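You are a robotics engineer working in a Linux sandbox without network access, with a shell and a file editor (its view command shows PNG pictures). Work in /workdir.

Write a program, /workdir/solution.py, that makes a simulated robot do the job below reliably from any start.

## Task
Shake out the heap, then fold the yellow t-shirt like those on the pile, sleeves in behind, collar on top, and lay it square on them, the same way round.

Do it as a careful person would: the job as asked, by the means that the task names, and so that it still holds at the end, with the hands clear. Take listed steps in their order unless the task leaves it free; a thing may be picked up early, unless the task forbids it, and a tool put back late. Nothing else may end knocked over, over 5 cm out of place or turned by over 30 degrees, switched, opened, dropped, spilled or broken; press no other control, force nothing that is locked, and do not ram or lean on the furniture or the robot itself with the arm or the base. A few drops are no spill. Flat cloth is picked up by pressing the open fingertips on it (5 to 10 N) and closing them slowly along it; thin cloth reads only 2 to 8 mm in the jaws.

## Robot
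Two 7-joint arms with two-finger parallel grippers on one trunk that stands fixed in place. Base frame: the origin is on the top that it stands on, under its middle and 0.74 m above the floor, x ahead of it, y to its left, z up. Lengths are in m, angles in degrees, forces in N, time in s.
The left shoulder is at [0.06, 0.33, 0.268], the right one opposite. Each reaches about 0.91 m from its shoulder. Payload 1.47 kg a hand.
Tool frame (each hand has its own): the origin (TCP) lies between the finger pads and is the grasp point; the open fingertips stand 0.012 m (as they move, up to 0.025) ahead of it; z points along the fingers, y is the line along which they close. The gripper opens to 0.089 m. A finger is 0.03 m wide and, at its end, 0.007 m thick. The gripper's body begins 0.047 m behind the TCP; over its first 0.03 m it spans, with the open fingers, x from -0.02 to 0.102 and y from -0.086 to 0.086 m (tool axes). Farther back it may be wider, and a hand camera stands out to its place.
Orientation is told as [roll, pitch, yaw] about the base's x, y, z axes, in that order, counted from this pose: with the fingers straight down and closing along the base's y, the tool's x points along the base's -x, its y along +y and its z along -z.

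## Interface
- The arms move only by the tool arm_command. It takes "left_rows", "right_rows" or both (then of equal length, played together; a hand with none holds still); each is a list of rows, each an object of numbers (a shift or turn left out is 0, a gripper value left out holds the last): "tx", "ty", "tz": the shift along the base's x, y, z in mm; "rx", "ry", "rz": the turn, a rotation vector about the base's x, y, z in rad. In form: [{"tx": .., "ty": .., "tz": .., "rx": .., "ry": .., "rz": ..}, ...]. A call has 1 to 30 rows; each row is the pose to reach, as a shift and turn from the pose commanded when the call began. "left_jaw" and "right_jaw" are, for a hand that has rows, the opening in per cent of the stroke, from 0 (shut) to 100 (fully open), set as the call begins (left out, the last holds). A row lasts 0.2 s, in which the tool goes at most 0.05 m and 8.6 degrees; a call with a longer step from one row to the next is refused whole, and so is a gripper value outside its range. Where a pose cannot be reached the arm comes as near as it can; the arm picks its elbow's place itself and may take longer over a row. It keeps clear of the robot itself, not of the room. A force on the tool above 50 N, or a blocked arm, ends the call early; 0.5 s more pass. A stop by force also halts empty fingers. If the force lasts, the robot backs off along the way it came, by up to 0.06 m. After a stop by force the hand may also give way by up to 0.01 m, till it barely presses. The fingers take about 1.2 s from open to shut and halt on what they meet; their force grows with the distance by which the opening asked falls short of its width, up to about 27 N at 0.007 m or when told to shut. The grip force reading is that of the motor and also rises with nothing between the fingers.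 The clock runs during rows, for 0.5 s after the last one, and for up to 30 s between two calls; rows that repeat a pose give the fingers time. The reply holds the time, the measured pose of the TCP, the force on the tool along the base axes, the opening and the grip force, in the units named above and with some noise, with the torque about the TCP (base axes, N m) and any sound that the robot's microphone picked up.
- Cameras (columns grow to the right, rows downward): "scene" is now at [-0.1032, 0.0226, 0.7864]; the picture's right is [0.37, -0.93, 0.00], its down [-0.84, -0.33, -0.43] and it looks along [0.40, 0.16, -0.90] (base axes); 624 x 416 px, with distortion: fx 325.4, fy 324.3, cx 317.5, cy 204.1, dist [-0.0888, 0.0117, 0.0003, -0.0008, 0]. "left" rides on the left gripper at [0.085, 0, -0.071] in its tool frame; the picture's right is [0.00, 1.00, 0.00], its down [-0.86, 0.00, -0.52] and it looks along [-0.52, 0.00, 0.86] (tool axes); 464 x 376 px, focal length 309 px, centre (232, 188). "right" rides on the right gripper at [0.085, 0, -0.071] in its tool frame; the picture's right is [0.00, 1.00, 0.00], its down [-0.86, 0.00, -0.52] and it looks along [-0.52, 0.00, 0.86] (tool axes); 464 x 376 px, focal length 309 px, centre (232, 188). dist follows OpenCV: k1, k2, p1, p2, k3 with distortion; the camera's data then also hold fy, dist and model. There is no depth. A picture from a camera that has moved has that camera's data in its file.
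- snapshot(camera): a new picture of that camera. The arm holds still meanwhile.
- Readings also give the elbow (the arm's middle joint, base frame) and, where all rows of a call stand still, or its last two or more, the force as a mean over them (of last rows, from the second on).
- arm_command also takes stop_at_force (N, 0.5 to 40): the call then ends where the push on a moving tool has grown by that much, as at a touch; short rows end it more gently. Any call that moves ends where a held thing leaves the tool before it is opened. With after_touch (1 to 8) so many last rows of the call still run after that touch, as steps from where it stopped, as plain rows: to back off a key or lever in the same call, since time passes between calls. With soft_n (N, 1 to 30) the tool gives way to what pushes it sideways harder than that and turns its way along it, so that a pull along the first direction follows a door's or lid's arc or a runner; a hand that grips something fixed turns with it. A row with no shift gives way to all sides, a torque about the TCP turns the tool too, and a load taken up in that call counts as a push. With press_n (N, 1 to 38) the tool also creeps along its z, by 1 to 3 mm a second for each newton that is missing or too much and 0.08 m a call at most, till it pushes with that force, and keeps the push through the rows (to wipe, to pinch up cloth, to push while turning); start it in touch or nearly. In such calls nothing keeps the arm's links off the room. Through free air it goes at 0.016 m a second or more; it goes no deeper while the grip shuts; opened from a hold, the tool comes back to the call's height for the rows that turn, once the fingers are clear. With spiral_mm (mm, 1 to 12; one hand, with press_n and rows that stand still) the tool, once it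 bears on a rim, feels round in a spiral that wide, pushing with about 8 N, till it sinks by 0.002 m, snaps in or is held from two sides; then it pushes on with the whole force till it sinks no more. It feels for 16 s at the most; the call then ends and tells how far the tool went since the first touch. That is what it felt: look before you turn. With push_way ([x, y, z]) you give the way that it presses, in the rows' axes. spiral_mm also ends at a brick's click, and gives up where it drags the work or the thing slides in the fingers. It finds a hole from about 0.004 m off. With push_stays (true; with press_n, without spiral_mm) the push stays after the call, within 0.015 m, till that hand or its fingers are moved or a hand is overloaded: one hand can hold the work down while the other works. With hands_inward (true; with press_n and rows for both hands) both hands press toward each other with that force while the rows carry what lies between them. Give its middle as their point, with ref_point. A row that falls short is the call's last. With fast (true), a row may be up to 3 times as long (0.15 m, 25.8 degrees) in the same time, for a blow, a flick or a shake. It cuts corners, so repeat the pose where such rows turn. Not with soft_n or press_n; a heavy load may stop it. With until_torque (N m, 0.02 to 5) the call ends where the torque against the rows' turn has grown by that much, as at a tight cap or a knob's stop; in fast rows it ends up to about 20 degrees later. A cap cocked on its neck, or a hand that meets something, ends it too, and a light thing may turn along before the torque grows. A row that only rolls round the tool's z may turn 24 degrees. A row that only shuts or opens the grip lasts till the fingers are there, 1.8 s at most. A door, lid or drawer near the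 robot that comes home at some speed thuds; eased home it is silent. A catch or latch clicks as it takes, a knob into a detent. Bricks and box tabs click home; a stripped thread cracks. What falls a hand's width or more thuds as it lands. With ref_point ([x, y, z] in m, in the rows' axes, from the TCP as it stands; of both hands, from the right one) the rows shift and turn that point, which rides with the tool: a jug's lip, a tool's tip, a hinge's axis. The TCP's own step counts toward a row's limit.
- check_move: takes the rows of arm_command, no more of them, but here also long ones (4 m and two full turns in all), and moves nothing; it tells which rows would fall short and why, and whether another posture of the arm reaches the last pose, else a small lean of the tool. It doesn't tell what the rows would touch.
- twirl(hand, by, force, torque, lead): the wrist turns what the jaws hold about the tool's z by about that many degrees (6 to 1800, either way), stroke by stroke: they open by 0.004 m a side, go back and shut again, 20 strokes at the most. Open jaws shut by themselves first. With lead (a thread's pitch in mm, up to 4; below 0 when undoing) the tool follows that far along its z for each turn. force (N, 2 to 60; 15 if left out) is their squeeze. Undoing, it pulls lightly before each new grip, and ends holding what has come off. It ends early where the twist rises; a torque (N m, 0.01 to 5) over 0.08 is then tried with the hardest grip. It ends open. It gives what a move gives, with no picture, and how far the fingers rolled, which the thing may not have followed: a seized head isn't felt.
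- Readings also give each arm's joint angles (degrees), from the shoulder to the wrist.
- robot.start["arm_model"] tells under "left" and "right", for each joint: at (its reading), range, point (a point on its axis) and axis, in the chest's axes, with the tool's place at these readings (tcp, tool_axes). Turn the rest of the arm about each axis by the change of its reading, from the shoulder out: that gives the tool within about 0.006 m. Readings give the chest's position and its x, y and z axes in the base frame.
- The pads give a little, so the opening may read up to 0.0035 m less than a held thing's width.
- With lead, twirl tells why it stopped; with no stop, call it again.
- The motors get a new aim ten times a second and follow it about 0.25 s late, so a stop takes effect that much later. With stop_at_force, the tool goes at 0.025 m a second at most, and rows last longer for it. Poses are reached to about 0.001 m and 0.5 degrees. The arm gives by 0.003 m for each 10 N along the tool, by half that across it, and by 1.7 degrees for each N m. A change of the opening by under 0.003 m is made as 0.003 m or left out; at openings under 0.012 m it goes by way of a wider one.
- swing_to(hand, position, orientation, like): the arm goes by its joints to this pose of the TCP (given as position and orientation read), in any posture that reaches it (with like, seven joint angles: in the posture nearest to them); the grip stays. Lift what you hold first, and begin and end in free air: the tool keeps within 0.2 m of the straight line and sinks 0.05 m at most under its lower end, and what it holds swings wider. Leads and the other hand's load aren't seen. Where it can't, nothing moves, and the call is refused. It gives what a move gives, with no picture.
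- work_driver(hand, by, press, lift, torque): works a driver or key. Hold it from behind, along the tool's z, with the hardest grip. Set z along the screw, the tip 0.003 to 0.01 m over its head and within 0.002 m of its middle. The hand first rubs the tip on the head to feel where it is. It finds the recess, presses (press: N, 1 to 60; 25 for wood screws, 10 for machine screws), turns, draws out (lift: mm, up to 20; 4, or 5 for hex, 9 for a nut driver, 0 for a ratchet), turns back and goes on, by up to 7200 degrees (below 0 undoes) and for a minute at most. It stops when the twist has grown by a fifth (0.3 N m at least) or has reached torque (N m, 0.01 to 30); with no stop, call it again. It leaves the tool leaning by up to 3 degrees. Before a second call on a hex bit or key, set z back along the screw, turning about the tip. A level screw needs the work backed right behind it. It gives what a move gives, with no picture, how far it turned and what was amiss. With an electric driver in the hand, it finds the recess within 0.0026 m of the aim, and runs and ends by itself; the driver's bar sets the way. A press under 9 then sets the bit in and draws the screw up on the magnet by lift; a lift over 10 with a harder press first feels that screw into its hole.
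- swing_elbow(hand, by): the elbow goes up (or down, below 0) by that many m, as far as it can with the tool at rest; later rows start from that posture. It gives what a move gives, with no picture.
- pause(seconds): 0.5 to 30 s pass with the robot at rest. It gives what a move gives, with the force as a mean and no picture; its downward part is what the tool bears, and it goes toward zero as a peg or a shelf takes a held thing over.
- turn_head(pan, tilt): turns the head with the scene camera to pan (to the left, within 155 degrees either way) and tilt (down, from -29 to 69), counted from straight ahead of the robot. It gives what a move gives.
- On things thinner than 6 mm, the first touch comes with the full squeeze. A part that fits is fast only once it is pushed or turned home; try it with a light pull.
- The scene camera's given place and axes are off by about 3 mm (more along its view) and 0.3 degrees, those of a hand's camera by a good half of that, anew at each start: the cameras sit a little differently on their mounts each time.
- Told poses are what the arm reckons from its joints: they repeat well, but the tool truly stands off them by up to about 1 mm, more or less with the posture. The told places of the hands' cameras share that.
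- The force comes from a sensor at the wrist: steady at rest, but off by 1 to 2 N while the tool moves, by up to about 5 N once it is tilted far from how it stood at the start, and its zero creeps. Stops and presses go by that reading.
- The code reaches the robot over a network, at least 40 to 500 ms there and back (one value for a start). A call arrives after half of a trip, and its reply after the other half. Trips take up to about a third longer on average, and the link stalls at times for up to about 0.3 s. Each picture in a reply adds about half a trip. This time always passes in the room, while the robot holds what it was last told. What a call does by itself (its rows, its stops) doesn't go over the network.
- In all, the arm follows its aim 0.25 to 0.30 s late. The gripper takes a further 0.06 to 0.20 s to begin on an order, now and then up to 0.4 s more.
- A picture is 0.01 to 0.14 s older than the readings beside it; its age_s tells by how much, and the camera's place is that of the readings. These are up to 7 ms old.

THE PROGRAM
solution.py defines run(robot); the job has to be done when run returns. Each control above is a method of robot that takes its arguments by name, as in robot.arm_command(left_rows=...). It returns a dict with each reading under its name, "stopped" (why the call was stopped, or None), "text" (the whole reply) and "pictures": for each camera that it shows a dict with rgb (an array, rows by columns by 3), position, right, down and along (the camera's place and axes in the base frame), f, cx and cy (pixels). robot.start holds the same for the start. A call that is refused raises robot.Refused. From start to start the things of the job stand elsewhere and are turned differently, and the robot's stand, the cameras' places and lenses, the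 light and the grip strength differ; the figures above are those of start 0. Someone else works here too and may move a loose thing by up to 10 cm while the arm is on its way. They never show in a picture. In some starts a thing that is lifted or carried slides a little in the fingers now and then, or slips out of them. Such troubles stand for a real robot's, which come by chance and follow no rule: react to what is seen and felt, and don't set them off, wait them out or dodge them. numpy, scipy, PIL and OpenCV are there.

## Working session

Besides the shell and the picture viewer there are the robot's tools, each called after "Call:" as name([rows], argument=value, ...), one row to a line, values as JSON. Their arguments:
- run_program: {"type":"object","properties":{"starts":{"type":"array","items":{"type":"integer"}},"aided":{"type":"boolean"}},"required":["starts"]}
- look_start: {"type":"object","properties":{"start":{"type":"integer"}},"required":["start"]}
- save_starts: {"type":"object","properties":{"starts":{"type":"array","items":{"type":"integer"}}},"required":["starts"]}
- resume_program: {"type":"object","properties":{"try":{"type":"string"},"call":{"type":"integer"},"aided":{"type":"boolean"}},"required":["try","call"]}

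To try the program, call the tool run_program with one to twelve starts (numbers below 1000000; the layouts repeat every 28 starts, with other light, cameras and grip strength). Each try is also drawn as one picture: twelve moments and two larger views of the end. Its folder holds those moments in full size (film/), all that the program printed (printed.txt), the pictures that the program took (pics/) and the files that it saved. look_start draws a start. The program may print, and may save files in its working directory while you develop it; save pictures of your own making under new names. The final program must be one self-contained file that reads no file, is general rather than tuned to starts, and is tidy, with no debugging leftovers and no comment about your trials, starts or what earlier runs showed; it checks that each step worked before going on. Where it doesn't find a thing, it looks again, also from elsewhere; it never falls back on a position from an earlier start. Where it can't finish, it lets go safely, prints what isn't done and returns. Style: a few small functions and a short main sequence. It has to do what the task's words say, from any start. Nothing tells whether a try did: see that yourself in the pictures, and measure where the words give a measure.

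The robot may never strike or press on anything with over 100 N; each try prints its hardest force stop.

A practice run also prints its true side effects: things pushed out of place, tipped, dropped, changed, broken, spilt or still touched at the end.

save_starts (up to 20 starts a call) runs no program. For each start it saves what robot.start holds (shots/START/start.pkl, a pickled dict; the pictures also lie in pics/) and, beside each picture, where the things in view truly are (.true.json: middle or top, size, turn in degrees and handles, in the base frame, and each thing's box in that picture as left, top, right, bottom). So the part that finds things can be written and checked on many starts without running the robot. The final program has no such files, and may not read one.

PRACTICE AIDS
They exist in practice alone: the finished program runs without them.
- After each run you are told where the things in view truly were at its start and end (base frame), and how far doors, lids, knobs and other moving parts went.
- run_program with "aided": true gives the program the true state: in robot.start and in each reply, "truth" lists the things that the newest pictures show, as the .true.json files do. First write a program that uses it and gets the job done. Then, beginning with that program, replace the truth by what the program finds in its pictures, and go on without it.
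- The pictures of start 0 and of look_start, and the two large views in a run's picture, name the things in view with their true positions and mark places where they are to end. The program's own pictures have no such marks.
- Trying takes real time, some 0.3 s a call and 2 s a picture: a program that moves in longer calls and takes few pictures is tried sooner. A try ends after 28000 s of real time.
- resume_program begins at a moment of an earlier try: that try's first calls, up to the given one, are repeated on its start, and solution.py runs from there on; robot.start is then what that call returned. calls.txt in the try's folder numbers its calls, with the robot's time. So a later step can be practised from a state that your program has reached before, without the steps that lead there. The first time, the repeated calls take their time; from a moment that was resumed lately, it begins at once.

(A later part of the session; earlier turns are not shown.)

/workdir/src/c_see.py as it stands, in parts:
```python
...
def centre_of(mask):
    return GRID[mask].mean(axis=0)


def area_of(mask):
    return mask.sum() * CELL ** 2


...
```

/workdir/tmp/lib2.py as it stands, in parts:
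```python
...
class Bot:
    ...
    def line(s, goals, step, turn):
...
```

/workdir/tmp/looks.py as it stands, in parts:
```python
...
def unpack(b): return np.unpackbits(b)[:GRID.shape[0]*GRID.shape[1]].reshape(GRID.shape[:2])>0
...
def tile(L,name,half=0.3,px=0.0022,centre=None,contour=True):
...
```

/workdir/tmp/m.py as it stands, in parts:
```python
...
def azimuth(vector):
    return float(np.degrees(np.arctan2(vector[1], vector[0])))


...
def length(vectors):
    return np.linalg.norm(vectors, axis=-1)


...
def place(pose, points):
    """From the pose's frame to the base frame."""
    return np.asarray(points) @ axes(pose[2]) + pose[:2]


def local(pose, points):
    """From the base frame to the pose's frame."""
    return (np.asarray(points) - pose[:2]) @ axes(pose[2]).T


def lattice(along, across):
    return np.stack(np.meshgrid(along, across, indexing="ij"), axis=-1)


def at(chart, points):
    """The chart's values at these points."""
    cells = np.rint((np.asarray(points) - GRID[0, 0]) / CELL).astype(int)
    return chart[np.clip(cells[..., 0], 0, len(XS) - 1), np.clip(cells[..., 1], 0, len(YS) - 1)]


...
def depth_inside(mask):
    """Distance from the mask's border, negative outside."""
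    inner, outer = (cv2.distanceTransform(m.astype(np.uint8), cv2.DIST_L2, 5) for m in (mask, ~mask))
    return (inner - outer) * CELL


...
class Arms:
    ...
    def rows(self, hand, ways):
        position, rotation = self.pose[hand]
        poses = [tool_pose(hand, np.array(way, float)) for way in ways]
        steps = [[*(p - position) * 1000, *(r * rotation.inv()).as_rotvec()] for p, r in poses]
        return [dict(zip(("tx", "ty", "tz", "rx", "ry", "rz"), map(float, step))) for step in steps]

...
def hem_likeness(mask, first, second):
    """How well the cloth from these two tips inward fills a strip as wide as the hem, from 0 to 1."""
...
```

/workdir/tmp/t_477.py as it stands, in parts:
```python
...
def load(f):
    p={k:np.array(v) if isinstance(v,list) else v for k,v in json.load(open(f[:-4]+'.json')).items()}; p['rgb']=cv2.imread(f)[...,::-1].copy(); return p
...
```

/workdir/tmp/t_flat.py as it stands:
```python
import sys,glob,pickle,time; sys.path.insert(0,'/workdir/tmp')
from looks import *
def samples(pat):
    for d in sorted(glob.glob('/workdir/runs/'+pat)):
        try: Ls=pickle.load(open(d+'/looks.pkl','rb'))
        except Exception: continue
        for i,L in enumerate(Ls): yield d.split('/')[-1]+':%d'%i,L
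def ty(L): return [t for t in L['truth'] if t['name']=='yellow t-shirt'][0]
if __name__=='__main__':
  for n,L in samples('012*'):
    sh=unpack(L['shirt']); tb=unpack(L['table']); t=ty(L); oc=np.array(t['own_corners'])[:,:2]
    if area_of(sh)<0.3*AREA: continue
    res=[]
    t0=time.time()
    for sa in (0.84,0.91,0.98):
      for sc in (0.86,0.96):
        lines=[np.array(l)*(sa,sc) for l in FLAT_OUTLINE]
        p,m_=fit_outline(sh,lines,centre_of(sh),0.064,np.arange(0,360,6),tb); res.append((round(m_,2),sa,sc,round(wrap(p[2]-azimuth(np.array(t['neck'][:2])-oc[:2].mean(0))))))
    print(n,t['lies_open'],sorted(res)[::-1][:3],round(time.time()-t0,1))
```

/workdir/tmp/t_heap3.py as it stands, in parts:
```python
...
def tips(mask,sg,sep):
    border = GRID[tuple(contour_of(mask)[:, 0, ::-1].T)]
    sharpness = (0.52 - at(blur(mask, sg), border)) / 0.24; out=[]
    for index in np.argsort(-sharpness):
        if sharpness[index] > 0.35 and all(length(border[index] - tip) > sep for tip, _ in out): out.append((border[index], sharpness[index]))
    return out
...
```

```bash
cd /workdir; cat > tmp/feat.py <<'E'
import sys; sys.path.insert(0,'/workdir/tmp')
from t_see import *
part=int(sys.argv[1]); G=pickle.load(open('tmp/gen%d.pkl'%part,'rb')); out=[]
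U,V=np.arange(-0.1,0.5,0.01),np.arange(-0.3,0.301,0.01); PTS=lattice(U,V); u,v=PTS[...,0],np.abs(PTS[...,1])
for g in G:
    mask=unpack(g['mask']); tips,sharp=g['tips'],g['sharp']; depth=depth_inside(mask); cen=centre_of(mask); tot=area_of(mask)/1e-4
    held=place(g['pose'],[(0,g['span']/2),(0,-g['span']/2)]); kept=length(tips[:,None]-held).min(axis=1)<0.08
    drop=np.abs(local(g['pose'],tips)[:,0]); rows=[]
    for (a,b),c in g['cost'].items():
        sp=length(tips[a]-tips[b])
        if sp<0.19: continue
        edge=np.array([*(tips[a]+tips[b])/2,azimuth(tips[a]-tips[b])+90])
        if local(edge,cen)[0]<0: edge[2]+=180
        cl=at(mask,place(edge,PTS)); strip=(u>0)&(v<sp/2)
        near=(u>-0.04)&(u<0.16)&(v<sp/2+0.07); near2=(u<0.24)
        T=(u>0)&((u<0.4)&(v<0.15)|(u>0.26)&(u<0.38)&(v<0.22))
        chord=np.linspace(tips[a],tips[b],12)[1:-1]; k=kept[[a,b]].sum(); S=g['span']
        f=dict(like=(cl&strip&near).sum()/((cl|strip)&near).sum(), like2=(cl&strip&near2).sum()/((cl|strip)&near2).sum(),
          dspan=min(abs(sp-0.3),0.2)*10, long=max(sp-0.33,0)*10, short=max(0.27-sp,0)*10, smin=sharp[[a,b]].min().clip(max=1), ssum=sharp[[a,b]].clip(max=1).sum(),
          straight=np.abs(at(depth,chord)).mean()*50, behind=(cl&(u<-0.015)).sum()/tot*5, sym=(cl&cl[:,::-1]).sum()/tot, T=(cl&T).sum()/(tot+T.sum()-(cl&T).sum()),
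          far=u[cl].max()*5, off=abs(local(edge,cen)[1])*10, cdist=local(edge,cen)[0]*10, outnear=(cl&(u<0.2)&(v>0.17)).sum()/tot*10, outfar=(cl&(u>0.2)&(v>0.15)).sum()/tot*10,
          k2_short=(k==2)*(S<0.315), k2_long=(k==2)*(S>=0.315), k1_short=(k==1)*(S<0.315), k1_mid=(k==1)*(0.315<=S<0.39), k1_long=(k==1)*(S>=0.39), k0_long=(k==0)*(S>=0.39), k0_mid=(k==0)*(0.315<=S<0.39),
          old=hem_likeness(mask,tips[a],tips[b]), dropmax=drop[[a,b]].max()-drop.max())
        d=length(tips[[a,b]][:,None]-g['C'][:2]); y=max(d[0,0],d[1,1])<0.06 or max(d[0,1],d[1,0])<0.06
        rows.append((f,y,c,(a,b)))
    k=''.join(sorted(x[0] for x in g['prev'])); k+=('diag' if g['span']>0.42 else 'side')*(k=='HS')
    out.append(dict(name=g['name'],kind=k,rows=rows,folded=g['folded'],area=g['area'],i=g['i']))
pickle.dump(out,open('tmp/feat%d.pkl'%part,'wb'))
E
(python3 tmp/feat.py 0 &) ; python3 tmp/feat.py 1; sleep 3
cat > tmp/fit.py <<'E'
import pickle,numpy as np,sys
from scipy.optimize import minimize
from collections import defaultdict
F=[f for f in pickle.load(open('tmp/feat0.pkl','rb'))+pickle.load(open('tmp/feat1.pkl','rb')) if f['rows']]
W=lambda f:0.25 if f['kind']=='SS' and f['i']==1 or f['kind']=='HH' and f['folded'] else 1
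def prep(names,S):
    n=max(len(f['rows']) for f in S); X=np.zeros((len(S),n+1,len(names)+1)); M=np.zeros((len(S),n+1),bool); Y=M.copy()
    for j,f in enumerate(S):
        for r,(ft,y,c,_) in enumerate(f['rows']): X[j,r,:-1]=[ft[k] for k in names]; M[j,r]=True; Y[j,r]=y
        X[j,n,-1]=1; M[j,n]=True; Y[j,n]=not Y[j].any()
    return X,M,Y,np.array([W(f) for f in S])
def fit(X,M,Y,w,l2=0.03):
    def L(b):
        z=np.where(M,X@b,-1e9); z-=z.max(1,keepdims=True); e=np.exp(z); p=e/e.sum(1,keepdims=True); q=(e*Y+1e-30*Y); q/=q.sum(1,keepdims=True)
        return -(w*np.log((p*Y).sum(1)+1e-12)).sum()+l2*(b[:-1]**2).sum(), ((p-q)[...,None]*X*w[:,None,None]).sum((0,1))+2*l2*np.r_[b[:-1],0]
    r=minimize(L,np.zeros(X.shape[2]),jac=True,method='L-BFGS-B'); return r.x,r.fun
def cv(names):
    X,M,Y,w=prep(names,F); fold=np.array([hash(int(f['name'].split('_')[1].split(':')[0]))%5 for f in F]); hit=np.zeros(len(F)); ll=0
    for k in range(5):
        t=fold!=k; b,_=fit(X[t],M[t],Y[t],w[t]); z=np.where(M,X@b,-1e9)[~t]; hit[~t]=Y[~t][np.arange((~t).sum()),z[:,:-1].argmax(1)]
        e=np.exp(z-z.max(1,keepdims=True)); ll-=(w[~t]*np.log((e*Y[~t]).sum(1)/e.sum(1)+1e-9)).sum()
    has=~Y[:,-1]; T=defaultdict(list)
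    for f,h,a in zip(F,hit,has):
        if a: T[f['kind']+('1' if W(f)<1 else '')].append(h)
    return ll,{k:'%d/%d'%(sum(v),len(v)) for k,v in T.items()}
if __name__=='__main__':
    allf=list(F[0]['rows'][0][0]); cur=[]
    print('old',cv(['old','ssum','dspan']))
    for _ in range(9):
        sc=sorted((cv(cur+[n])[0],n) for n in allf if n not in cur); cur.append(sc[0][1]); print(cur[-1],round(sc[0][0]),[(n,round(s)) for s,n in sc[1:3]],cv(cur)[1],flush=True)
        print('    ',dict(zip(cur+['none'],fit(*prep(cur,F))[0].round(2).tolist())))
E
OMP_NUM_THREADS=1 python3 tmp/fit.py
```

```text
old (np.float64(333.74880403719106), {'SS': '15/16', 'SS1': '135/140', 'HH1': '132/143', 'HH': '20/23', 'NS': '14/21', 'HSside': '18/30', 'HN': '15/24', '?H': '2/7', '?S': '3/6', 'HSdiag': '0/1', '??': '1/2'})
old 337 [('like', 395), ('like2', 417)] {'SS': '15/16', 'SS1': '137/140', 'HH1': '132/143', 'HH': '20/23', 'NS': '12/21', 'HSside': '18/30', 'HN': '15/24', '?H': '2/7', '?S': '4/6', 'HSdiag': '0/1', '??': '1/2'}
     {'old': 21.14, 'none': 17.32}
outfar 228 [('short', 279), ('cdist', 291)] {'SS': '15/16', 'SS1': '138/140', 'HH1': '133/143', 'HH': '18/23', 'NS': '13/21', 'HSside': '27/30', 'HN': '16/24', '?H': '6/7', '?S': '4/6', 'HSdiag': '1/1', '??': '1/2'}
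     {'old': 20.6, 'outfar': 5.02, 'none': 18.83}
outnear 195 [('short', 203), ('T', 206)] {'SS': '14/16', 'SS1': '129/140', 'HH1': '137/143', 'HH': '20/23', 'NS': '16/21', 'HSside': '26/30', 'HN': '19/24', '?H': '6/7', '?S': '6/6', 'HSdiag': '0/1', '??': '2/2'}
     {'old': 16.13, 'outfar': 5.75, 'outnear': -3.42, 'none': 14.48}
k1_short 187 [('short', 188), ('long', 192)] {'SS': '15/16', 'SS1': '130/140', 'HH1': '139/143', 'HH': '22/23', 'NS': '16/21', 'HSside': '27/30', 'HN': '19/24', '?H': '6/7', '?S': '6/6', 'HSdiag': '0/1', '??': '2/2'}
     {'old': 15.72, 'outfar': 5.65, 'outnear': -3.1, 'k1_short': -1.72, 'none': 14.06}
short 182 [('long', 185), ('like2', 185)] {'SS': '15/16', 'SS1': '131/140', 'HH1': '138/143', 'HH': '22/23', 'NS': '16/21', 'HSside': '27/30', 'HN': '19/24', '?H': '5/7', '?S': '5/6', 'HSdiag': '0/1', '??': '1/2'}
     {'old': 18.28, 'outfar': 5.19, 'outnear': -2.65, 'k1_short': -1.67, 'short': 2.38, 'none': 16.3}
dspan 180 [('long', 180), ('k2_long', 180)] {'SS': '15/16', 'SS1': '131/140', 'HH1': '138/143', 'HH': '21/23', 'NS': '16/21', 'HSside': '27/30', 'HN': '19/24', '?H': '5/7', '?S': '5/6', 'HSdiag': '0/1', '??': '1/2'}
     {'old': 17.44, 'outfar': 5.03, 'outnear': -2.62, 'k1_short': -1.63, 'short': 5.48, 'dspan': -2.72, 'none': 15.07}
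k2_short 178 [('T', 178), ('ssum', 179)] {'SS': '15/16', 'SS1': '131/140', 'HH1': '137/143', 'HH': '20/23', 'NS': '16/21', 'HSside': '27/30', 'HN': '19/24', '?H': '6/7', '?S': '5/6', 'HSdiag': '0/1', '??': '1/2'}
     {'old': 17.83, 'outfar': 5.04, 'outnear': -2.67, 'k1_short': -1.87, 'short': 5.63, 'dspan': -2.87, 'k2_short': -0.52, 'none': 15.2}
T 175 [('like2', 176), ('k2_long', 178)] {'SS': '15/16', 'SS1': '130/140', 'HH1': '137/143', 'HH': '20/23', 'NS': '17/21', 'HSside': '28/30', 'HN': '20/24', '?H': '6/7', '?S': '5/6', 'HSdiag': '0/1', '??': '1/2'}
     {'old': 16.69, 'outfar': 4.81, 'outnear': -2.1, 'k1_short': -2.1, 'short': 5.72, 'dspan': -3.38, 'k2_short': -0.89, 'T': 4.81, 'none': 16.68}
far 171 [('k0_long', 173), ('ssum', 174)] {'SS': '15/16', 'SS1': '134/140', 'HH1': '138/143', 'HH': '21/23', 'NS': '16/21', 'HSside': '27/30', 'HN': '19/24', '?H': '5/7', '?S': '5/6', 'HSdiag': '0/1', '??': '1/2'}
     {'old': 14.21, 'outfar': 4.62, 'outnear': -2.22, 'k1_short': -2.2, 'short': 5.23, 'dspan': -2.99, 'k2_short': -0.92, 'T': 8.77, 'far': -2.17, 'none': 13.19}
```

```bash
cd /workdir; python3 - <<'E'
s=open('tmp/feat.py').read()
s=s.replace("old=hem_likeness","trust=np.maximum(1+(drop-drop.max())/0.1,0.4*kept)[[a,b]].sum(), trustS=np.maximum(1+(drop-drop.max())/0.1,0.4*kept)[[a,b]].sum()*(S>0.39), outfar2=min((cl&(u>0.2)&(v>0.15)).sum()/tot*10,1), outfar3=(cl&(u>0.24)&(v>0.15)).sum()/tot*10, outfar4=(cl&(u>0.22)&(v>sp/2)).sum()/tot*10,outmid=(cl&(u<0.22)&(v>sp/2+0.02)).sum()/tot*10, k2=k==2, old=hem_likeness")
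open('tmp/feat.py','w').write(s)
E
(python3 tmp/feat.py 0 &) ; python3 tmp/feat.py 1; sleep 3; OMP_NUM_THREADS=1 python3 tmp/fit.py; cat > tmp/fit2.py <<'E'
import sys; sys.path.insert(0,'tmp')
from fit import *
for cur in (['old','outfar','outnear','trust'],['old','outfar','outnear','trust','k2_short','k2_long'],['old','outfar','outnear','trustS','k2_short','ssum'],['old','outfar','outnear','trust','ssum','dspan','k2_short']):
    print(cv(cur)); print('    ',dict(zip(cur+['none'],fit(*prep(cur,F))[0].round(2).tolist())))
cur=['old','outfar','outnear','trustS']; X,M,Y,w=prep(cur,F); b,_=fit(X,M,Y,w); z=np.where(M,X@b,-1e9)
for f,zz,y in zip(F,z,Y):
    j=zz[:-1].argmax()
    if f['kind']=='SS' and not y[j]: print(f['name'],y[:-1].any(),f['rows'][j][3],[r[3] for r in f['rows'] if r[1]],round(zz[j]-zz[y].max(),1))
E
OMP_NUM_THREADS=1 python3 tmp/fit2.py
```

```text
old (np.float64(333.74880403719106), {'SS': '15/16', 'SS1': '135/140', 'HH1': '132/143', 'HH': '20/23', 'NS': '14/21', 'HSside': '18/30', 'HN': '15/24', '?H': '2/7', '?S': '3/6', 'HSdiag': '0/1', '??': '1/2'})
old 337 [('like', 395), ('like2', 417)] {'SS': '15/16', 'SS1': '137/140', 'HH1': '132/143', 'HH': '20/23', 'NS': '12/21', 'HSside': '18/30', 'HN': '15/24', '?H': '2/7', '?S': '4/6', 'HSdiag': '0/1', '??': '1/2'}
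     {'old': 21.14, 'none': 17.32}
outfar4 198 [('outfar3', 224), ('outfar', 228)] {'SS': '15/16', 'SS1': '134/140', 'HH1': '136/143', 'HH': '20/23', 'NS': '15/21', 'HSside': '25/30', 'HN': '19/24', '?H': '5/7', '?S': '6/6', 'HSdiag': '0/1', '??': '1/2'}
     {'old': 24.28, 'outfar4': 4.39, 'none': 21.53}
trust 189 [('k1_short', 191), ('long', 194)] {'SS': '15/16', 'SS1': '136/140', 'HH1': '135/143', 'HH': '20/23', 'NS': '16/21', 'HSside': '25/30', 'HN': '19/24', '?H': '5/7', '?S': '6/6', 'HSdiag': '0/1', '??': '1/2'}
     {'old': 23.34, 'outfar4': 4.48, 'trust': 1.44, 'none': 22.37}
k1_short 185 [('T', 186), ('long', 186)] {'SS': '15/16', 'SS1': '136/140', 'HH1': '133/143', 'HH': '21/23', 'NS': '16/21', 'HSside': '25/30', 'HN': '19/24', '?H': '5/7', '?S': '6/6', 'HSdiag': '0/1', '??': '1/2'}
     {'old': 22.68, 'outfar4': 4.35, 'trust': 1.22, 'k1_short': -1.44, 'none': 21.43}
sym 180 [('off', 181), ('long', 182)] {'SS': '16/16', 'SS1': '139/140', 'HH1': '133/143', 'HH': '20/23', 'NS': '16/21', 'HSside': '25/30', 'HN': '18/24', '?H': '5/7', '?S': '6/6', 'HSdiag': '0/1', '??': '1/2'}
     {'old': 19.95, 'outfar4': 4.72, 'trust': 1.19, 'k1_short': -1.63, 'sym': 4.58, 'none': 23.04}
long 177 [('k2_long', 178), ('straight', 178)] {'SS': '16/16', 'SS1': '139/140', 'HH1': '133/143', 'HH': '20/23', 'NS': '16/21', 'HSside': '26/30', 'HN': '17/24', '?H': '5/7', '?S': '6/6', 'HSdiag': '0/1', '??': '1/2'}
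     {'old': 19.53, 'outfar4': 4.52, 'trust': 1.12, 'k1_short': -1.6, 'sym': 4.63, 'long': -5.54, 'none': 22.51}
straight 175 [('outfar', 176), ('k2_long', 176)] {'SS': '16/16', 'SS1': '139/140', 'HH1': '135/143', 'HH': '21/23', 'NS': '17/21', 'HSside': '26/30', 'HN': '18/24', '?H': '5/7', '?S': '6/6', 'HSdiag': '0/1', '??': '1/2'}
     {'old': 20.74, 'outfar4': 4.77, 'trust': 1.19, 'k1_short': -1.6, 'sym': 4.5, 'long': -5.47, 'straight': 0.39, 'none': 23.82}
k0_mid 174 [('T', 174), ('behind', 174)] {'SS': '16/16', 'SS1': '139/140', 'HH1': '135/143', 'HH': '21/23', 'NS': '17/21', 'HSside': '26/30', 'HN': '19/24', '?H': '5/7', '?S': '6/6', 'HSdiag': '0/1', '??': '1/2'}
     {'old': 20.72, 'outfar4': 4.79, 'trust': 1.25, 'k1_short': -1.63, 'sym': 4.71, 'long': -5.65, 'straight': 0.47, 'k0_mid': -0.98, 'none': 24.04}
behind 174 [('k2_long', 174), ('T', 174)] {'SS': '16/16', 'SS1': '139/140', 'HH1': '135/143', 'HH': '21/23', 'NS': '17/21', 'HSside': '27/30', 'HN': '19/24', '?H': '5/7', '?S': '6/6', 'HSdiag': '0/1', '??': '1/2'}
     {'old': 21.1, 'outfar4': 4.79, 'trust': 1.17, 'k1_short': -1.64, 'sym': 4.62, 'long': -5.46, 'straight': 0.94, 'k0_mid': -0.94, 'behind': -1.81, 'none': 24.38}
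(np.float64(190.31432094794587), {'SS': '15/16', 'SS1': '132/140', 'HH1': '136/143', 'HH': '19/23', 'NS': '18/21', 'HSside': '27/30', 'HN': '19/24', '?H': '6/7', '?S': '5/6', 'HSdiag': '0/1', '??': '2/2'})
     {'old': 14.95, 'outfar': 5.73, 'outnear': -3.58, 'trust': 1.17, 'none': 14.76}
(np.float64(189.78615821171903), {'SS': '15/16', 'SS1': '132/140', 'HH1': '140/143', 'HH': '21/23', 'NS': '14/21', 'HSside': '27/30', 'HN': '19/24', '?H': '6/7', '?S': '5/6', 'HSdiag': '0/1', '??': '2/2'})
     {'old': 14.53, 'outfar': 5.64, 'outnear': -3.37, 'trust': 1.23, 'k2_short': 0.45, 'k2_long': -1.87, 'none': 14.58}
(np.float64(191.29300736664229), {'SS': '15/16', 'SS1': '131/140', 'HH1': '138/143', 'HH': '21/23', 'NS': '14/21', 'HSside': '26/30', 'HN': '19/24', '?H': '6/7', '?S': '5/6', 'HSdiag': '0/1', '??': '1/2'})
     {'old': 15.8, 'outfar': 5.7, 'outnear': -3.56, 'trustS': 0.86, 'k2_short': 0.53, 'ssum': -0.99, 'none': 13.32}
(np.float64(188.64472566475382), {'SS': '15/16', 'SS1': '131/140', 'HH1': '139/143', 'HH': '20/23', 'NS': '16/21', 'HSside': '27/30', 'HN': '19/24', '?H': '6/7', '?S': '6/6', 'HSdiag': '0/1', '??': '2/2'})
     {'old': 16.33, 'outfar': 5.79, 'outnear': -3.4, 'trust': 1.34, 'ssum': -0.89, 'dspan': 0.88, 'k2_short': 0.57, 'none': 15.27}
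022_190:1 True (0, 2) [(1, 2)] 0.5
033_345:1 True (1, 2) [(2, 4)] 0.5
021_19:1 True (1, 2) [(1, 3)] 2.1
025_265:2 True (0, 3) [(0, 4)] 2.0
032_320:1 True (0, 4) [(2, 4)] 0.4
032_336:1 True (2, 3) [(3, 4)] 1.7
035_378:1 True (0, 2) [(2, 4)] 1.4
037_420:1 True (2, 4) [(3, 4)] 0.8
039_474:10 True (0, 1) [(1, 4)] 0.2
```

```bash
cd /workdir; cat > tmp/fit3.py <<'E'
import sys; sys.path.insert(0,'tmp')
from fit import *
lack=lambda v,w,s:(max(w-v,0)/s)**2
def ev(mer,show=False):
    T=defaultdict(list); marg=[]
    for f in F:
        if not any(r[1] for r in f['rows']): continue
        z=np.array([mer(ft,c,f) for ft,y,c,_ in f['rows']]); y=np.array([r[1] for r in f['rows']]); k=f['kind']+('1' if W(f)<1 else '')
        T[k].append(y[z.argmax()])
        if k=='SS1' and (~y).any(): marg.append((round(z[y].max()-z[~y].max(),2),f['name']))
    rest=[h for k,v in T.items() if k[-1]!='1' for h in v]
    return {k:'%d/%d'%(sum(v),len(v)) for k,v in T.items() if len(v)>10}, '%d/%d'%(sum(rest),len(rest)), [float(m[0]) for m in sorted(marg)[:5]]
k2=lambda ft,f:9*ft['k2']*(f['kind']!='HH')
print('now',ev(lambda ft,c,f:5*max(ft['old'],.5)+.5*ft['ssum']-.2*ft['dspan']-lack(-c,-2,2)+1.5*ft['trust']-k2(ft,f)))
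for A in (10,15,20):
  for s in (0.1,0.15,0.2):
    for tol in (3,):
      for fl in (0.7,):
       for tr in (1.5,):
        print(A,s,tol,ev(lambda ft,c,f:A*max(ft['old']+s*ft['outfar4'],fl)+.5*ft['ssum']-lack(-c,-tol,2.5)+tr*ft['trust']-k2(ft,f)))
for k in ('SS','HH','HSside','HN','NS'):
    print(k,[np.percentile([r[0]['old']+0.15*r[0]['outfar4'] for f in F if f['kind']==k for r in f['rows'] if r[1]==y],q).round(2) for y,q in((1,[0,2,10,50]),(0,[50,90,97,100]))])
E
OMP_NUM_THREADS=1 python3 tmp/fit3.py
```

```text
now ({'SS': '15/16', 'SS1': '140/140', 'HH1': '38/143', 'HH': '7/23', 'NS': '11/21', 'HSside': '7/30', 'HN': '6/24'}, '53/130', [0.24, 0.3, 0.44, 0.48, 0.64])
10 0.1 3 ({'SS': '16/16', 'SS1': '140/140', 'HH1': '81/143', 'HH': '17/23', 'NS': '13/21', 'HSside': '18/30', 'HN': '11/24'}, '86/130', [0.19, 0.2, 0.64, 0.73, 0.83])
10 0.15 3 ({'SS': '16/16', 'SS1': '140/140', 'HH1': '86/143', 'HH': '17/23', 'NS': '14/21', 'HSside': '18/30', 'HN': '14/24'}, '90/130', [0.09, 0.15, 0.5, 0.67, 0.72])
10 0.2 3 ({'SS': '16/16', 'SS1': '138/140', 'HH1': '82/143', 'HH': '17/23', 'NS': '15/21', 'HSside': '19/30', 'HN': '15/24'}, '94/130', [-0.17, -0.0, 0.09, 0.46, 0.48])
15 0.1 3 ({'SS': '16/16', 'SS1': '140/140', 'HH1': '98/143', 'HH': '18/23', 'NS': '12/21', 'HSside': '20/30', 'HN': '15/24'}, '93/130', [0.08, 0.22, 0.79, 0.87, 1.0])
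15 0.15 3 ({'SS': '16/16', 'SS1': '139/140', 'HH1': '101/143', 'HH': '17/23', 'NS': '15/21', 'HSside': '22/30', 'HN': '17/24'}, '99/130', [-0.01, 0.07, 0.51, 0.58, 0.75])
15 0.2 3 ({'SS': '16/16', 'SS1': '136/140', 'HH1': '99/143', 'HH': '17/23', 'NS': '16/21', 'HSside': '23/30', 'HN': '17/24'}, '101/130', [-0.65, -0.1, -0.08, -0.07, 0.34])
20 0.1 3 ({'SS': '16/16', 'SS1': '139/140', 'HH1': '111/143', 'HH': '20/23', 'NS': '14/21', 'HSside': '23/30', 'HN': '16/24'}, '101/130', [-0.05, 0.24, 0.94, 0.94, 1.02])
20 0.15 3 ({'SS': '16/16', 'SS1': '139/140', 'HH1': '112/143', 'HH': '19/23', 'NS': '16/21', 'HSside': '23/30', 'HN': '17/24'}, '103/130', [-0.17, 0.05, 0.16, 0.66, 0.82])
20 0.2 3 ({'SS': '15/16', 'SS1': '136/140', 'HH1': '111/143', 'HH': '18/23', 'NS': '17/21', 'HSside': '25/30', 'HN': '18/24'}, '105/130', [-1.14, -0.61, -0.29, -0.14, 0.21])
SS [array([0.73, 0.77, 0.86, 0.96]), array([0.57, 0.84, 0.87, 0.94])]
HH [array([0.66, 0.75, 0.81, 0.99]), array([0.66, 0.82, 0.88, 1.06])]
HSside [array([0.76, 0.76, 0.8 , 0.97]), array([0.66, 0.78, 0.82, 0.91])]
HN [array([0.68, 0.69, 0.77, 0.88]), array([0.62, 0.8 , 0.86, 0.91])]
NS [array([0.62, 0.66, 0.74, 0.92]), array([0.67, 0.8 , 0.86, 0.9 ])]
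```

```bash
cd /workdir; cat > tmp/fit4.py <<'E'
import sys; sys.path.insert(0,'tmp')
from t_see import *
from fit import F,W
G={g['name']:g for g in pickle.load(open('tmp/gen0.pkl','rb'))+pickle.load(open('tmp/gen1.pkl','rb'))}
lk=lambda v,w,s:(max(w-v,0)/s)**2
mer=lambda ft,c,f:15*max(ft['old']+0.15*ft['outfar4'],.7)+.5*ft['ssum']-lk(-c,-3,2.5)+1.5*ft['trust']-9*ft['k2']
M=[]
for f in F:
    if f['kind']!='SS': continue
    z=np.array([mer(ft,c,f) for ft,y,c,_ in f['rows']]); y=np.array([r[1] for r in f['rows']])
    if y.any() and (~y).any(): M.append((z[y].max()-z[~y].max(),f,np.where(y,z,-99).argmax(),np.where(~y,z,-99).argmax()))
ims=[]
for m_,f,a,b in sorted(M,key=lambda x:x[0])[:12]:
    g=G[f['name']]; L=dict(shirt=g['mask'],pile=g['pile'],picture=g['picture'],truth=None,pinches=None); im=tile(L,f['name']+' %.2f'%m_); c=centre_of(unpack(g['mask']))
    P=lambda p:tuple(np.rint(((c-p)/0.0022+136)[::-1]).astype(int).tolist())
    for j,col in((a,(0,255,0)),(b,(0,0,255))):
        ft=f['rows'][j][0]; cv2.line(im,*[P(g['tips'][t]) for t in f['rows'][j][3]],col,1); print(f['name'],'good' if j==a else 'bad ',{k:round(float(ft[k]),2) for k in('old','outfar4','ssum','smin','trust','sym','far','straight')},round(f['rows'][j][2],1))
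    ims.append(im)
cv2.imwrite('tmp/a.png',np.vstack([np.hstack(ims[i:i+6]) for i in (0,6)]))
E
python3 tmp/fit4.py
```

```text
030_319:1 good {'old': 0.85, 'outfar4': 0.15, 'ssum': 1.23, 'smin': 0.48, 'trust': 1.82, 'sym': 0.92, 'far': 1.35, 'straight': 0.76} 0.0
030_319:1 bad  {'old': 0.86, 'outfar4': 0.27, 'ssum': 1.59, 'smin': 0.75, 'trust': 1.4, 'sym': 0.76, 'far': 2.15, 'straight': 0.58} 2.2
033_345:1 good {'old': 0.83, 'outfar4': 0.09, 'ssum': 1.19, 'smin': 0.41, 'trust': 1.64, 'sym': 0.88, 'far': 1.3, 'straight': 1.01} 0.0
033_345:1 bad  {'old': 0.81, 'outfar4': 0.28, 'ssum': 1.63, 'smin': 0.78, 'trust': 1.4, 'sym': 0.76, 'far': 2.1, 'straight': 0.62} 0.5
021_19:1 good {'old': 0.87, 'outfar4': 0.0, 'ssum': 1.4, 'smin': 0.54, 'trust': 1.93, 'sym': 0.84, 'far': 1.2, 'straight': 0.57} 1.4
021_19:1 bad  {'old': 0.82, 'outfar4': 0.78, 'ssum': 1.5, 'smin': 0.65, 'trust': 1.4, 'sym': 0.73, 'far': 1.8, 'straight': 0.38} 5.2
035_378:1 good {'old': 0.78, 'outfar4': 0.04, 'ssum': 1.24, 'smin': 0.5, 'trust': 1.77, 'sym': 0.89, 'far': 1.2, 'straight': 1.52} 0.0
035_378:1 bad  {'old': 0.72, 'outfar4': 0.33, 'ssum': 1.7, 'smin': 0.74, 'trust': 1.4, 'sym': 0.68, 'far': 2.2, 'straight': 0.63} 3.3
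032_336:1 good {'old': 0.77, 'outfar4': 0.01, 'ssum': 1.21, 'smin': 0.55, 'trust': 1.79, 'sym': 0.87, 'far': 1.15, 'straight': 1.48} 0.9
032_336:1 bad  {'old': 0.71, 'outfar4': 0.34, 'ssum': 1.33, 'smin': 0.66, 'trust': 1.4, 'sym': 0.69, 'far': 2.05, 'straight': 0.67} 0.2
035_370:1 good {'old': 0.88, 'outfar4': 0.32, 'ssum': 1.27, 'smin': 0.53, 'trust': 1.85, 'sym': 0.93, 'far': 1.35, 'straight': 0.47} 0.1
035_370:1 bad  {'old': 0.85, 'outfar4': 0.34, 'ssum': 1.72, 'smin': 0.74, 'trust': 1.4, 'sym': 0.76, 'far': 2.1, 'straight': 0.58} 1.9
037_420:1 good {'old': 0.82, 'outfar4': 0.08, 'ssum': 1.1, 'smin': 0.52, 'trust': 1.86, 'sym': 0.9, 'far': 1.25, 'straight': 0.7} 0.4
037_420:1 bad  {'old': 0.77, 'outfar4': 0.23, 'ssum': 1.29, 'smin': 0.52, 'trust': 1.4, 'sym': 0.74, 'far': 2.0, 'straight': 0.71} 0.2
032_335:1 good {'old': 0.87, 'outfar4': 0.29, 'ssum': 1.27, 'smin': 0.62, 'trust': 1.88, 'sym': 0.92, 'far': 1.3, 'straight': 0.66} 0.0
032_335:1 bad  {'old': 0.83, 'outfar4': 0.31, 'ssum': 1.56, 'smin': 0.65, 'trust': 1.4, 'sym': 0.74, 'far': 2.25, 'straight': 0.64} 1.3
036_392:1 good {'old': 0.85, 'outfar4': 0.55, 'ssum': 1.43, 'smin': 0.64, 'trust': 1.77, 'sym': 0.88, 'far': 1.25, 'straight': 0.39} 0.3
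036_392:1 bad  {'old': 0.82, 'outfar4': 0.65, 'ssum': 1.16, 'smin': 0.37, 'trust': 1.17, 'sym': 0.78, 'far': 1.85, 'straight': 0.84} 2.1
034_364:1 good {'old': 0.87, 'outfar4': 0.07, 'ssum': 1.6, 'smin': 0.76, 'trust': 1.82, 'sym': 0.86, 'far': 1.3, 'straight': 0.51} 0.4
034_364:1 bad  {'old': 0.83, 'outfar4': 0.03, 'ssum': 1.63, 'smin': 0.78, 'trust': 1.4, 'sym': 0.82, 'far': 2.1, 'straight': 0.63} 0.0
025_265:2 good {'old': 0.77, 'outfar4': 0.01, 'ssum': 1.43, 'smin': 0.53, 'trust': 1.91, 'sym': 0.8, 'far': 1.2, 'straight': 1.11} 0.3
025_265:2 bad  {'old': 0.49, 'outfar4': 1.73, 'ssum': 1.33, 'smin': 0.53, 'trust': 1.31, 'sym': 0.27, 'far': 1.85, 'straight': 0.74} 2.0
036_406:1 good {'old': 0.88, 'outfar4': 0.39, 'ssum': 1.37, 'smin': 0.57, 'trust': 1.94, 'sym': 0.91, 'far': 1.35, 'straight': 0.61} 0.0
036_406:1 bad  {'old': 0.85, 'outfar4': 0.29, 'ssum': 1.65, 'smin': 0.81, 'trust': 1.4, 'sym': 0.77, 'far': 2.2, 'straight': 0.63} 3.3
```

View /workdir/tmp/a.png

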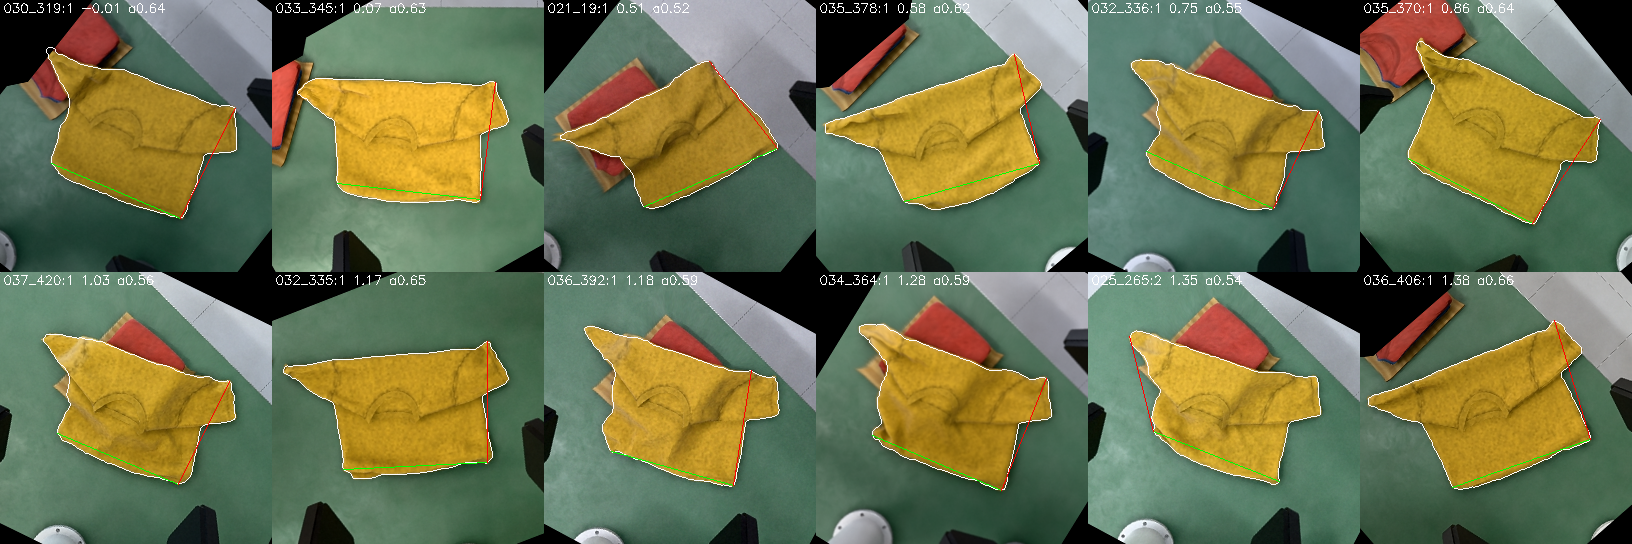

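```bash
cd /workdir; cat > tmp/fit5.py <<'E'
import sys; sys.path.insert(0,'tmp')
exec(open('tmp/fit3.py').read().split("print('now'")[0])
for A in (15,20):
  for s in (0.15,0.2):
    for y in (0.2,0.35):
      for ss in (0,0.5):
        print(A,s,y,ss,ev(lambda ft,c,f:A*max(ft['old']+s*ft['outfar4']+y*(ft['sym']-1),0.62)+ss*ft['ssum']-lack(-c,-3,2.5)+1.5*ft['trust']-k2(ft,f)))
for k in ('SS','HH','HSside','HN','NS'):
    print(k,[np.percentile([r[0]['old']+0.2*r[0]['outfar4']+0.35*(r[0]['sym']-1) for f in F if f['kind']==k for r in f['rows'] if r[1]==y],q).round(2) for y,q in((1,[0,2,10,50]),(0,[50,90,97,100]))])
E
OMP_NUM_THREADS=1 python3 tmp/fit5.py
```

```text
15 0.15 0.2 0 ({'SS': '16/16', 'SS1': '140/140', 'HH1': '102/143', 'HH': '17/23', 'NS': '15/21', 'HSside': '24/30', 'HN': '15/24'}, '99/130', [0.63, 0.65, 0.88, 1.33, 1.34])
15 0.15 0.2 0.5 ({'SS': '16/16', 'SS1': '140/140', 'HH1': '106/143', 'HH': '19/23', 'NS': '16/21', 'HSside': '23/30', 'HN': '15/24'}, '101/130', [0.43, 0.45, 0.83, 1.22, 1.28])
15 0.15 0.35 0 ({'SS': '16/16', 'SS1': '140/140', 'HH1': '108/143', 'HH': '20/23', 'NS': '16/21', 'HSside': '22/30', 'HN': '14/24'}, '100/130', [0.92, 0.97, 1.12, 1.49, 1.55])
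15 0.15 0.35 0.5 ({'SS': '16/16', 'SS1': '140/140', 'HH1': '109/143', 'HH': '20/23', 'NS': '16/21', 'HSside': '23/30', 'HN': '13/24'}, '100/130', [0.7, 0.79, 1.07, 1.48, 1.56])
15 0.2 0.2 0 ({'SS': '16/16', 'SS1': '140/140', 'HH1': '104/143', 'HH': '17/23', 'NS': '18/21', 'HSside': '24/30', 'HN': '16/24'}, '102/130', [0.3, 0.51, 0.54, 1.09, 1.23])
15 0.2 0.2 0.5 ({'SS': '16/16', 'SS1': '140/140', 'HH1': '107/143', 'HH': '18/23', 'NS': '17/21', 'HSside': '24/30', 'HN': '16/24'}, '102/130', [0.24, 0.29, 0.36, 1.0, 1.03])
15 0.2 0.35 0 ({'SS': '16/16', 'SS1': '140/140', 'HH1': '109/143', 'HH': '18/23', 'NS': '18/21', 'HSside': '24/30', 'HN': '15/24'}, '102/130', [0.54, 0.78, 0.88, 1.41, 1.47])
15 0.2 0.35 0.5 ({'SS': '16/16', 'SS1': '140/140', 'HH1': '110/143', 'HH': '19/23', 'NS': '18/21', 'HSside': '24/30', 'HN': '15/24'}, '103/130', [0.49, 0.55, 0.7, 1.43, 1.48])
20 0.15 0.2 0 ({'SS': '16/16', 'SS1': '140/140', 'HH1': '117/143', 'HH': '20/23', 'NS': '14/21', 'HSside': '24/30', 'HN': '16/24'}, '102/130', [0.62, 0.65, 0.75, 1.48, 1.6])
20 0.15 0.2 0.5 ({'SS': '16/16', 'SS1': '140/140', 'HH1': '117/143', 'HH': '20/23', 'NS': '15/21', 'HSside': '23/30', 'HN': '16/24'}, '102/130', [0.44, 0.53, 0.59, 1.51, 1.53])
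20 0.15 0.35 0 ({'SS': '16/16', 'SS1': '140/140', 'HH1': '118/143', 'HH': '20/23', 'NS': '16/21', 'HSside': '23/30', 'HN': '15/24'}, '102/130', [0.97, 1.08, 1.11, 1.69, 1.77])
20 0.15 0.35 0.5 ({'SS': '16/16', 'SS1': '140/140', 'HH1': '119/143', 'HH': '20/23', 'NS': '15/21', 'HSside': '23/30', 'HN': '15/24'}, '101/130', [0.89, 0.9, 0.92, 1.69, 1.76])
20 0.2 0.2 0 ({'SS': '16/16', 'SS1': '139/140', 'HH1': '117/143', 'HH': '19/23', 'NS': '17/21', 'HSside': '25/30', 'HN': '17/24'}, '105/130', [-0.13, 0.5, 0.56, 1.27, 1.37])
20 0.2 0.2 0.5 ({'SS': '16/16', 'SS1': '139/140', 'HH1': '118/143', 'HH': '19/23', 'NS': '17/21', 'HSside': '25/30', 'HN': '17/24'}, '105/130', [-0.18, 0.33, 0.34, 1.2, 1.22])
20 0.2 0.35 0 ({'SS': '16/16', 'SS1': '140/140', 'HH1': '120/143', 'HH': '20/23', 'NS': '18/21', 'HSside': '25/30', 'HN': '16/24'}, '106/130', [0.19, 0.91, 0.96, 1.51, 1.67])
20 0.2 0.35 0.5 ({'SS': '16/16', 'SS1': '140/140', 'HH1': '121/143', 'HH': '20/23', 'NS': '17/21', 'HSside': '25/30', 'HN': '16/24'}, '105/130', [0.14, 0.69, 0.79, 1.63, 1.74])
SS [array([0.63, 0.7 , 0.83, 0.95]), array([0.49, 0.76, 0.82, 0.92])]
HH [array([0.61, 0.69, 0.78, 0.99]), array([0.61, 0.79, 0.86, 1.07])]
HSside [array([0.65, 0.67, 0.75, 0.98]), array([0.58, 0.72, 0.78, 0.94])]
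HN [array([0.54, 0.56, 0.68, 0.83]), array([0.51, 0.75, 0.81, 0.86])]
NS [array([0.57, 0.61, 0.7 , 0.89]), array([0.6 , 0.76, 0.82, 0.88])]
```

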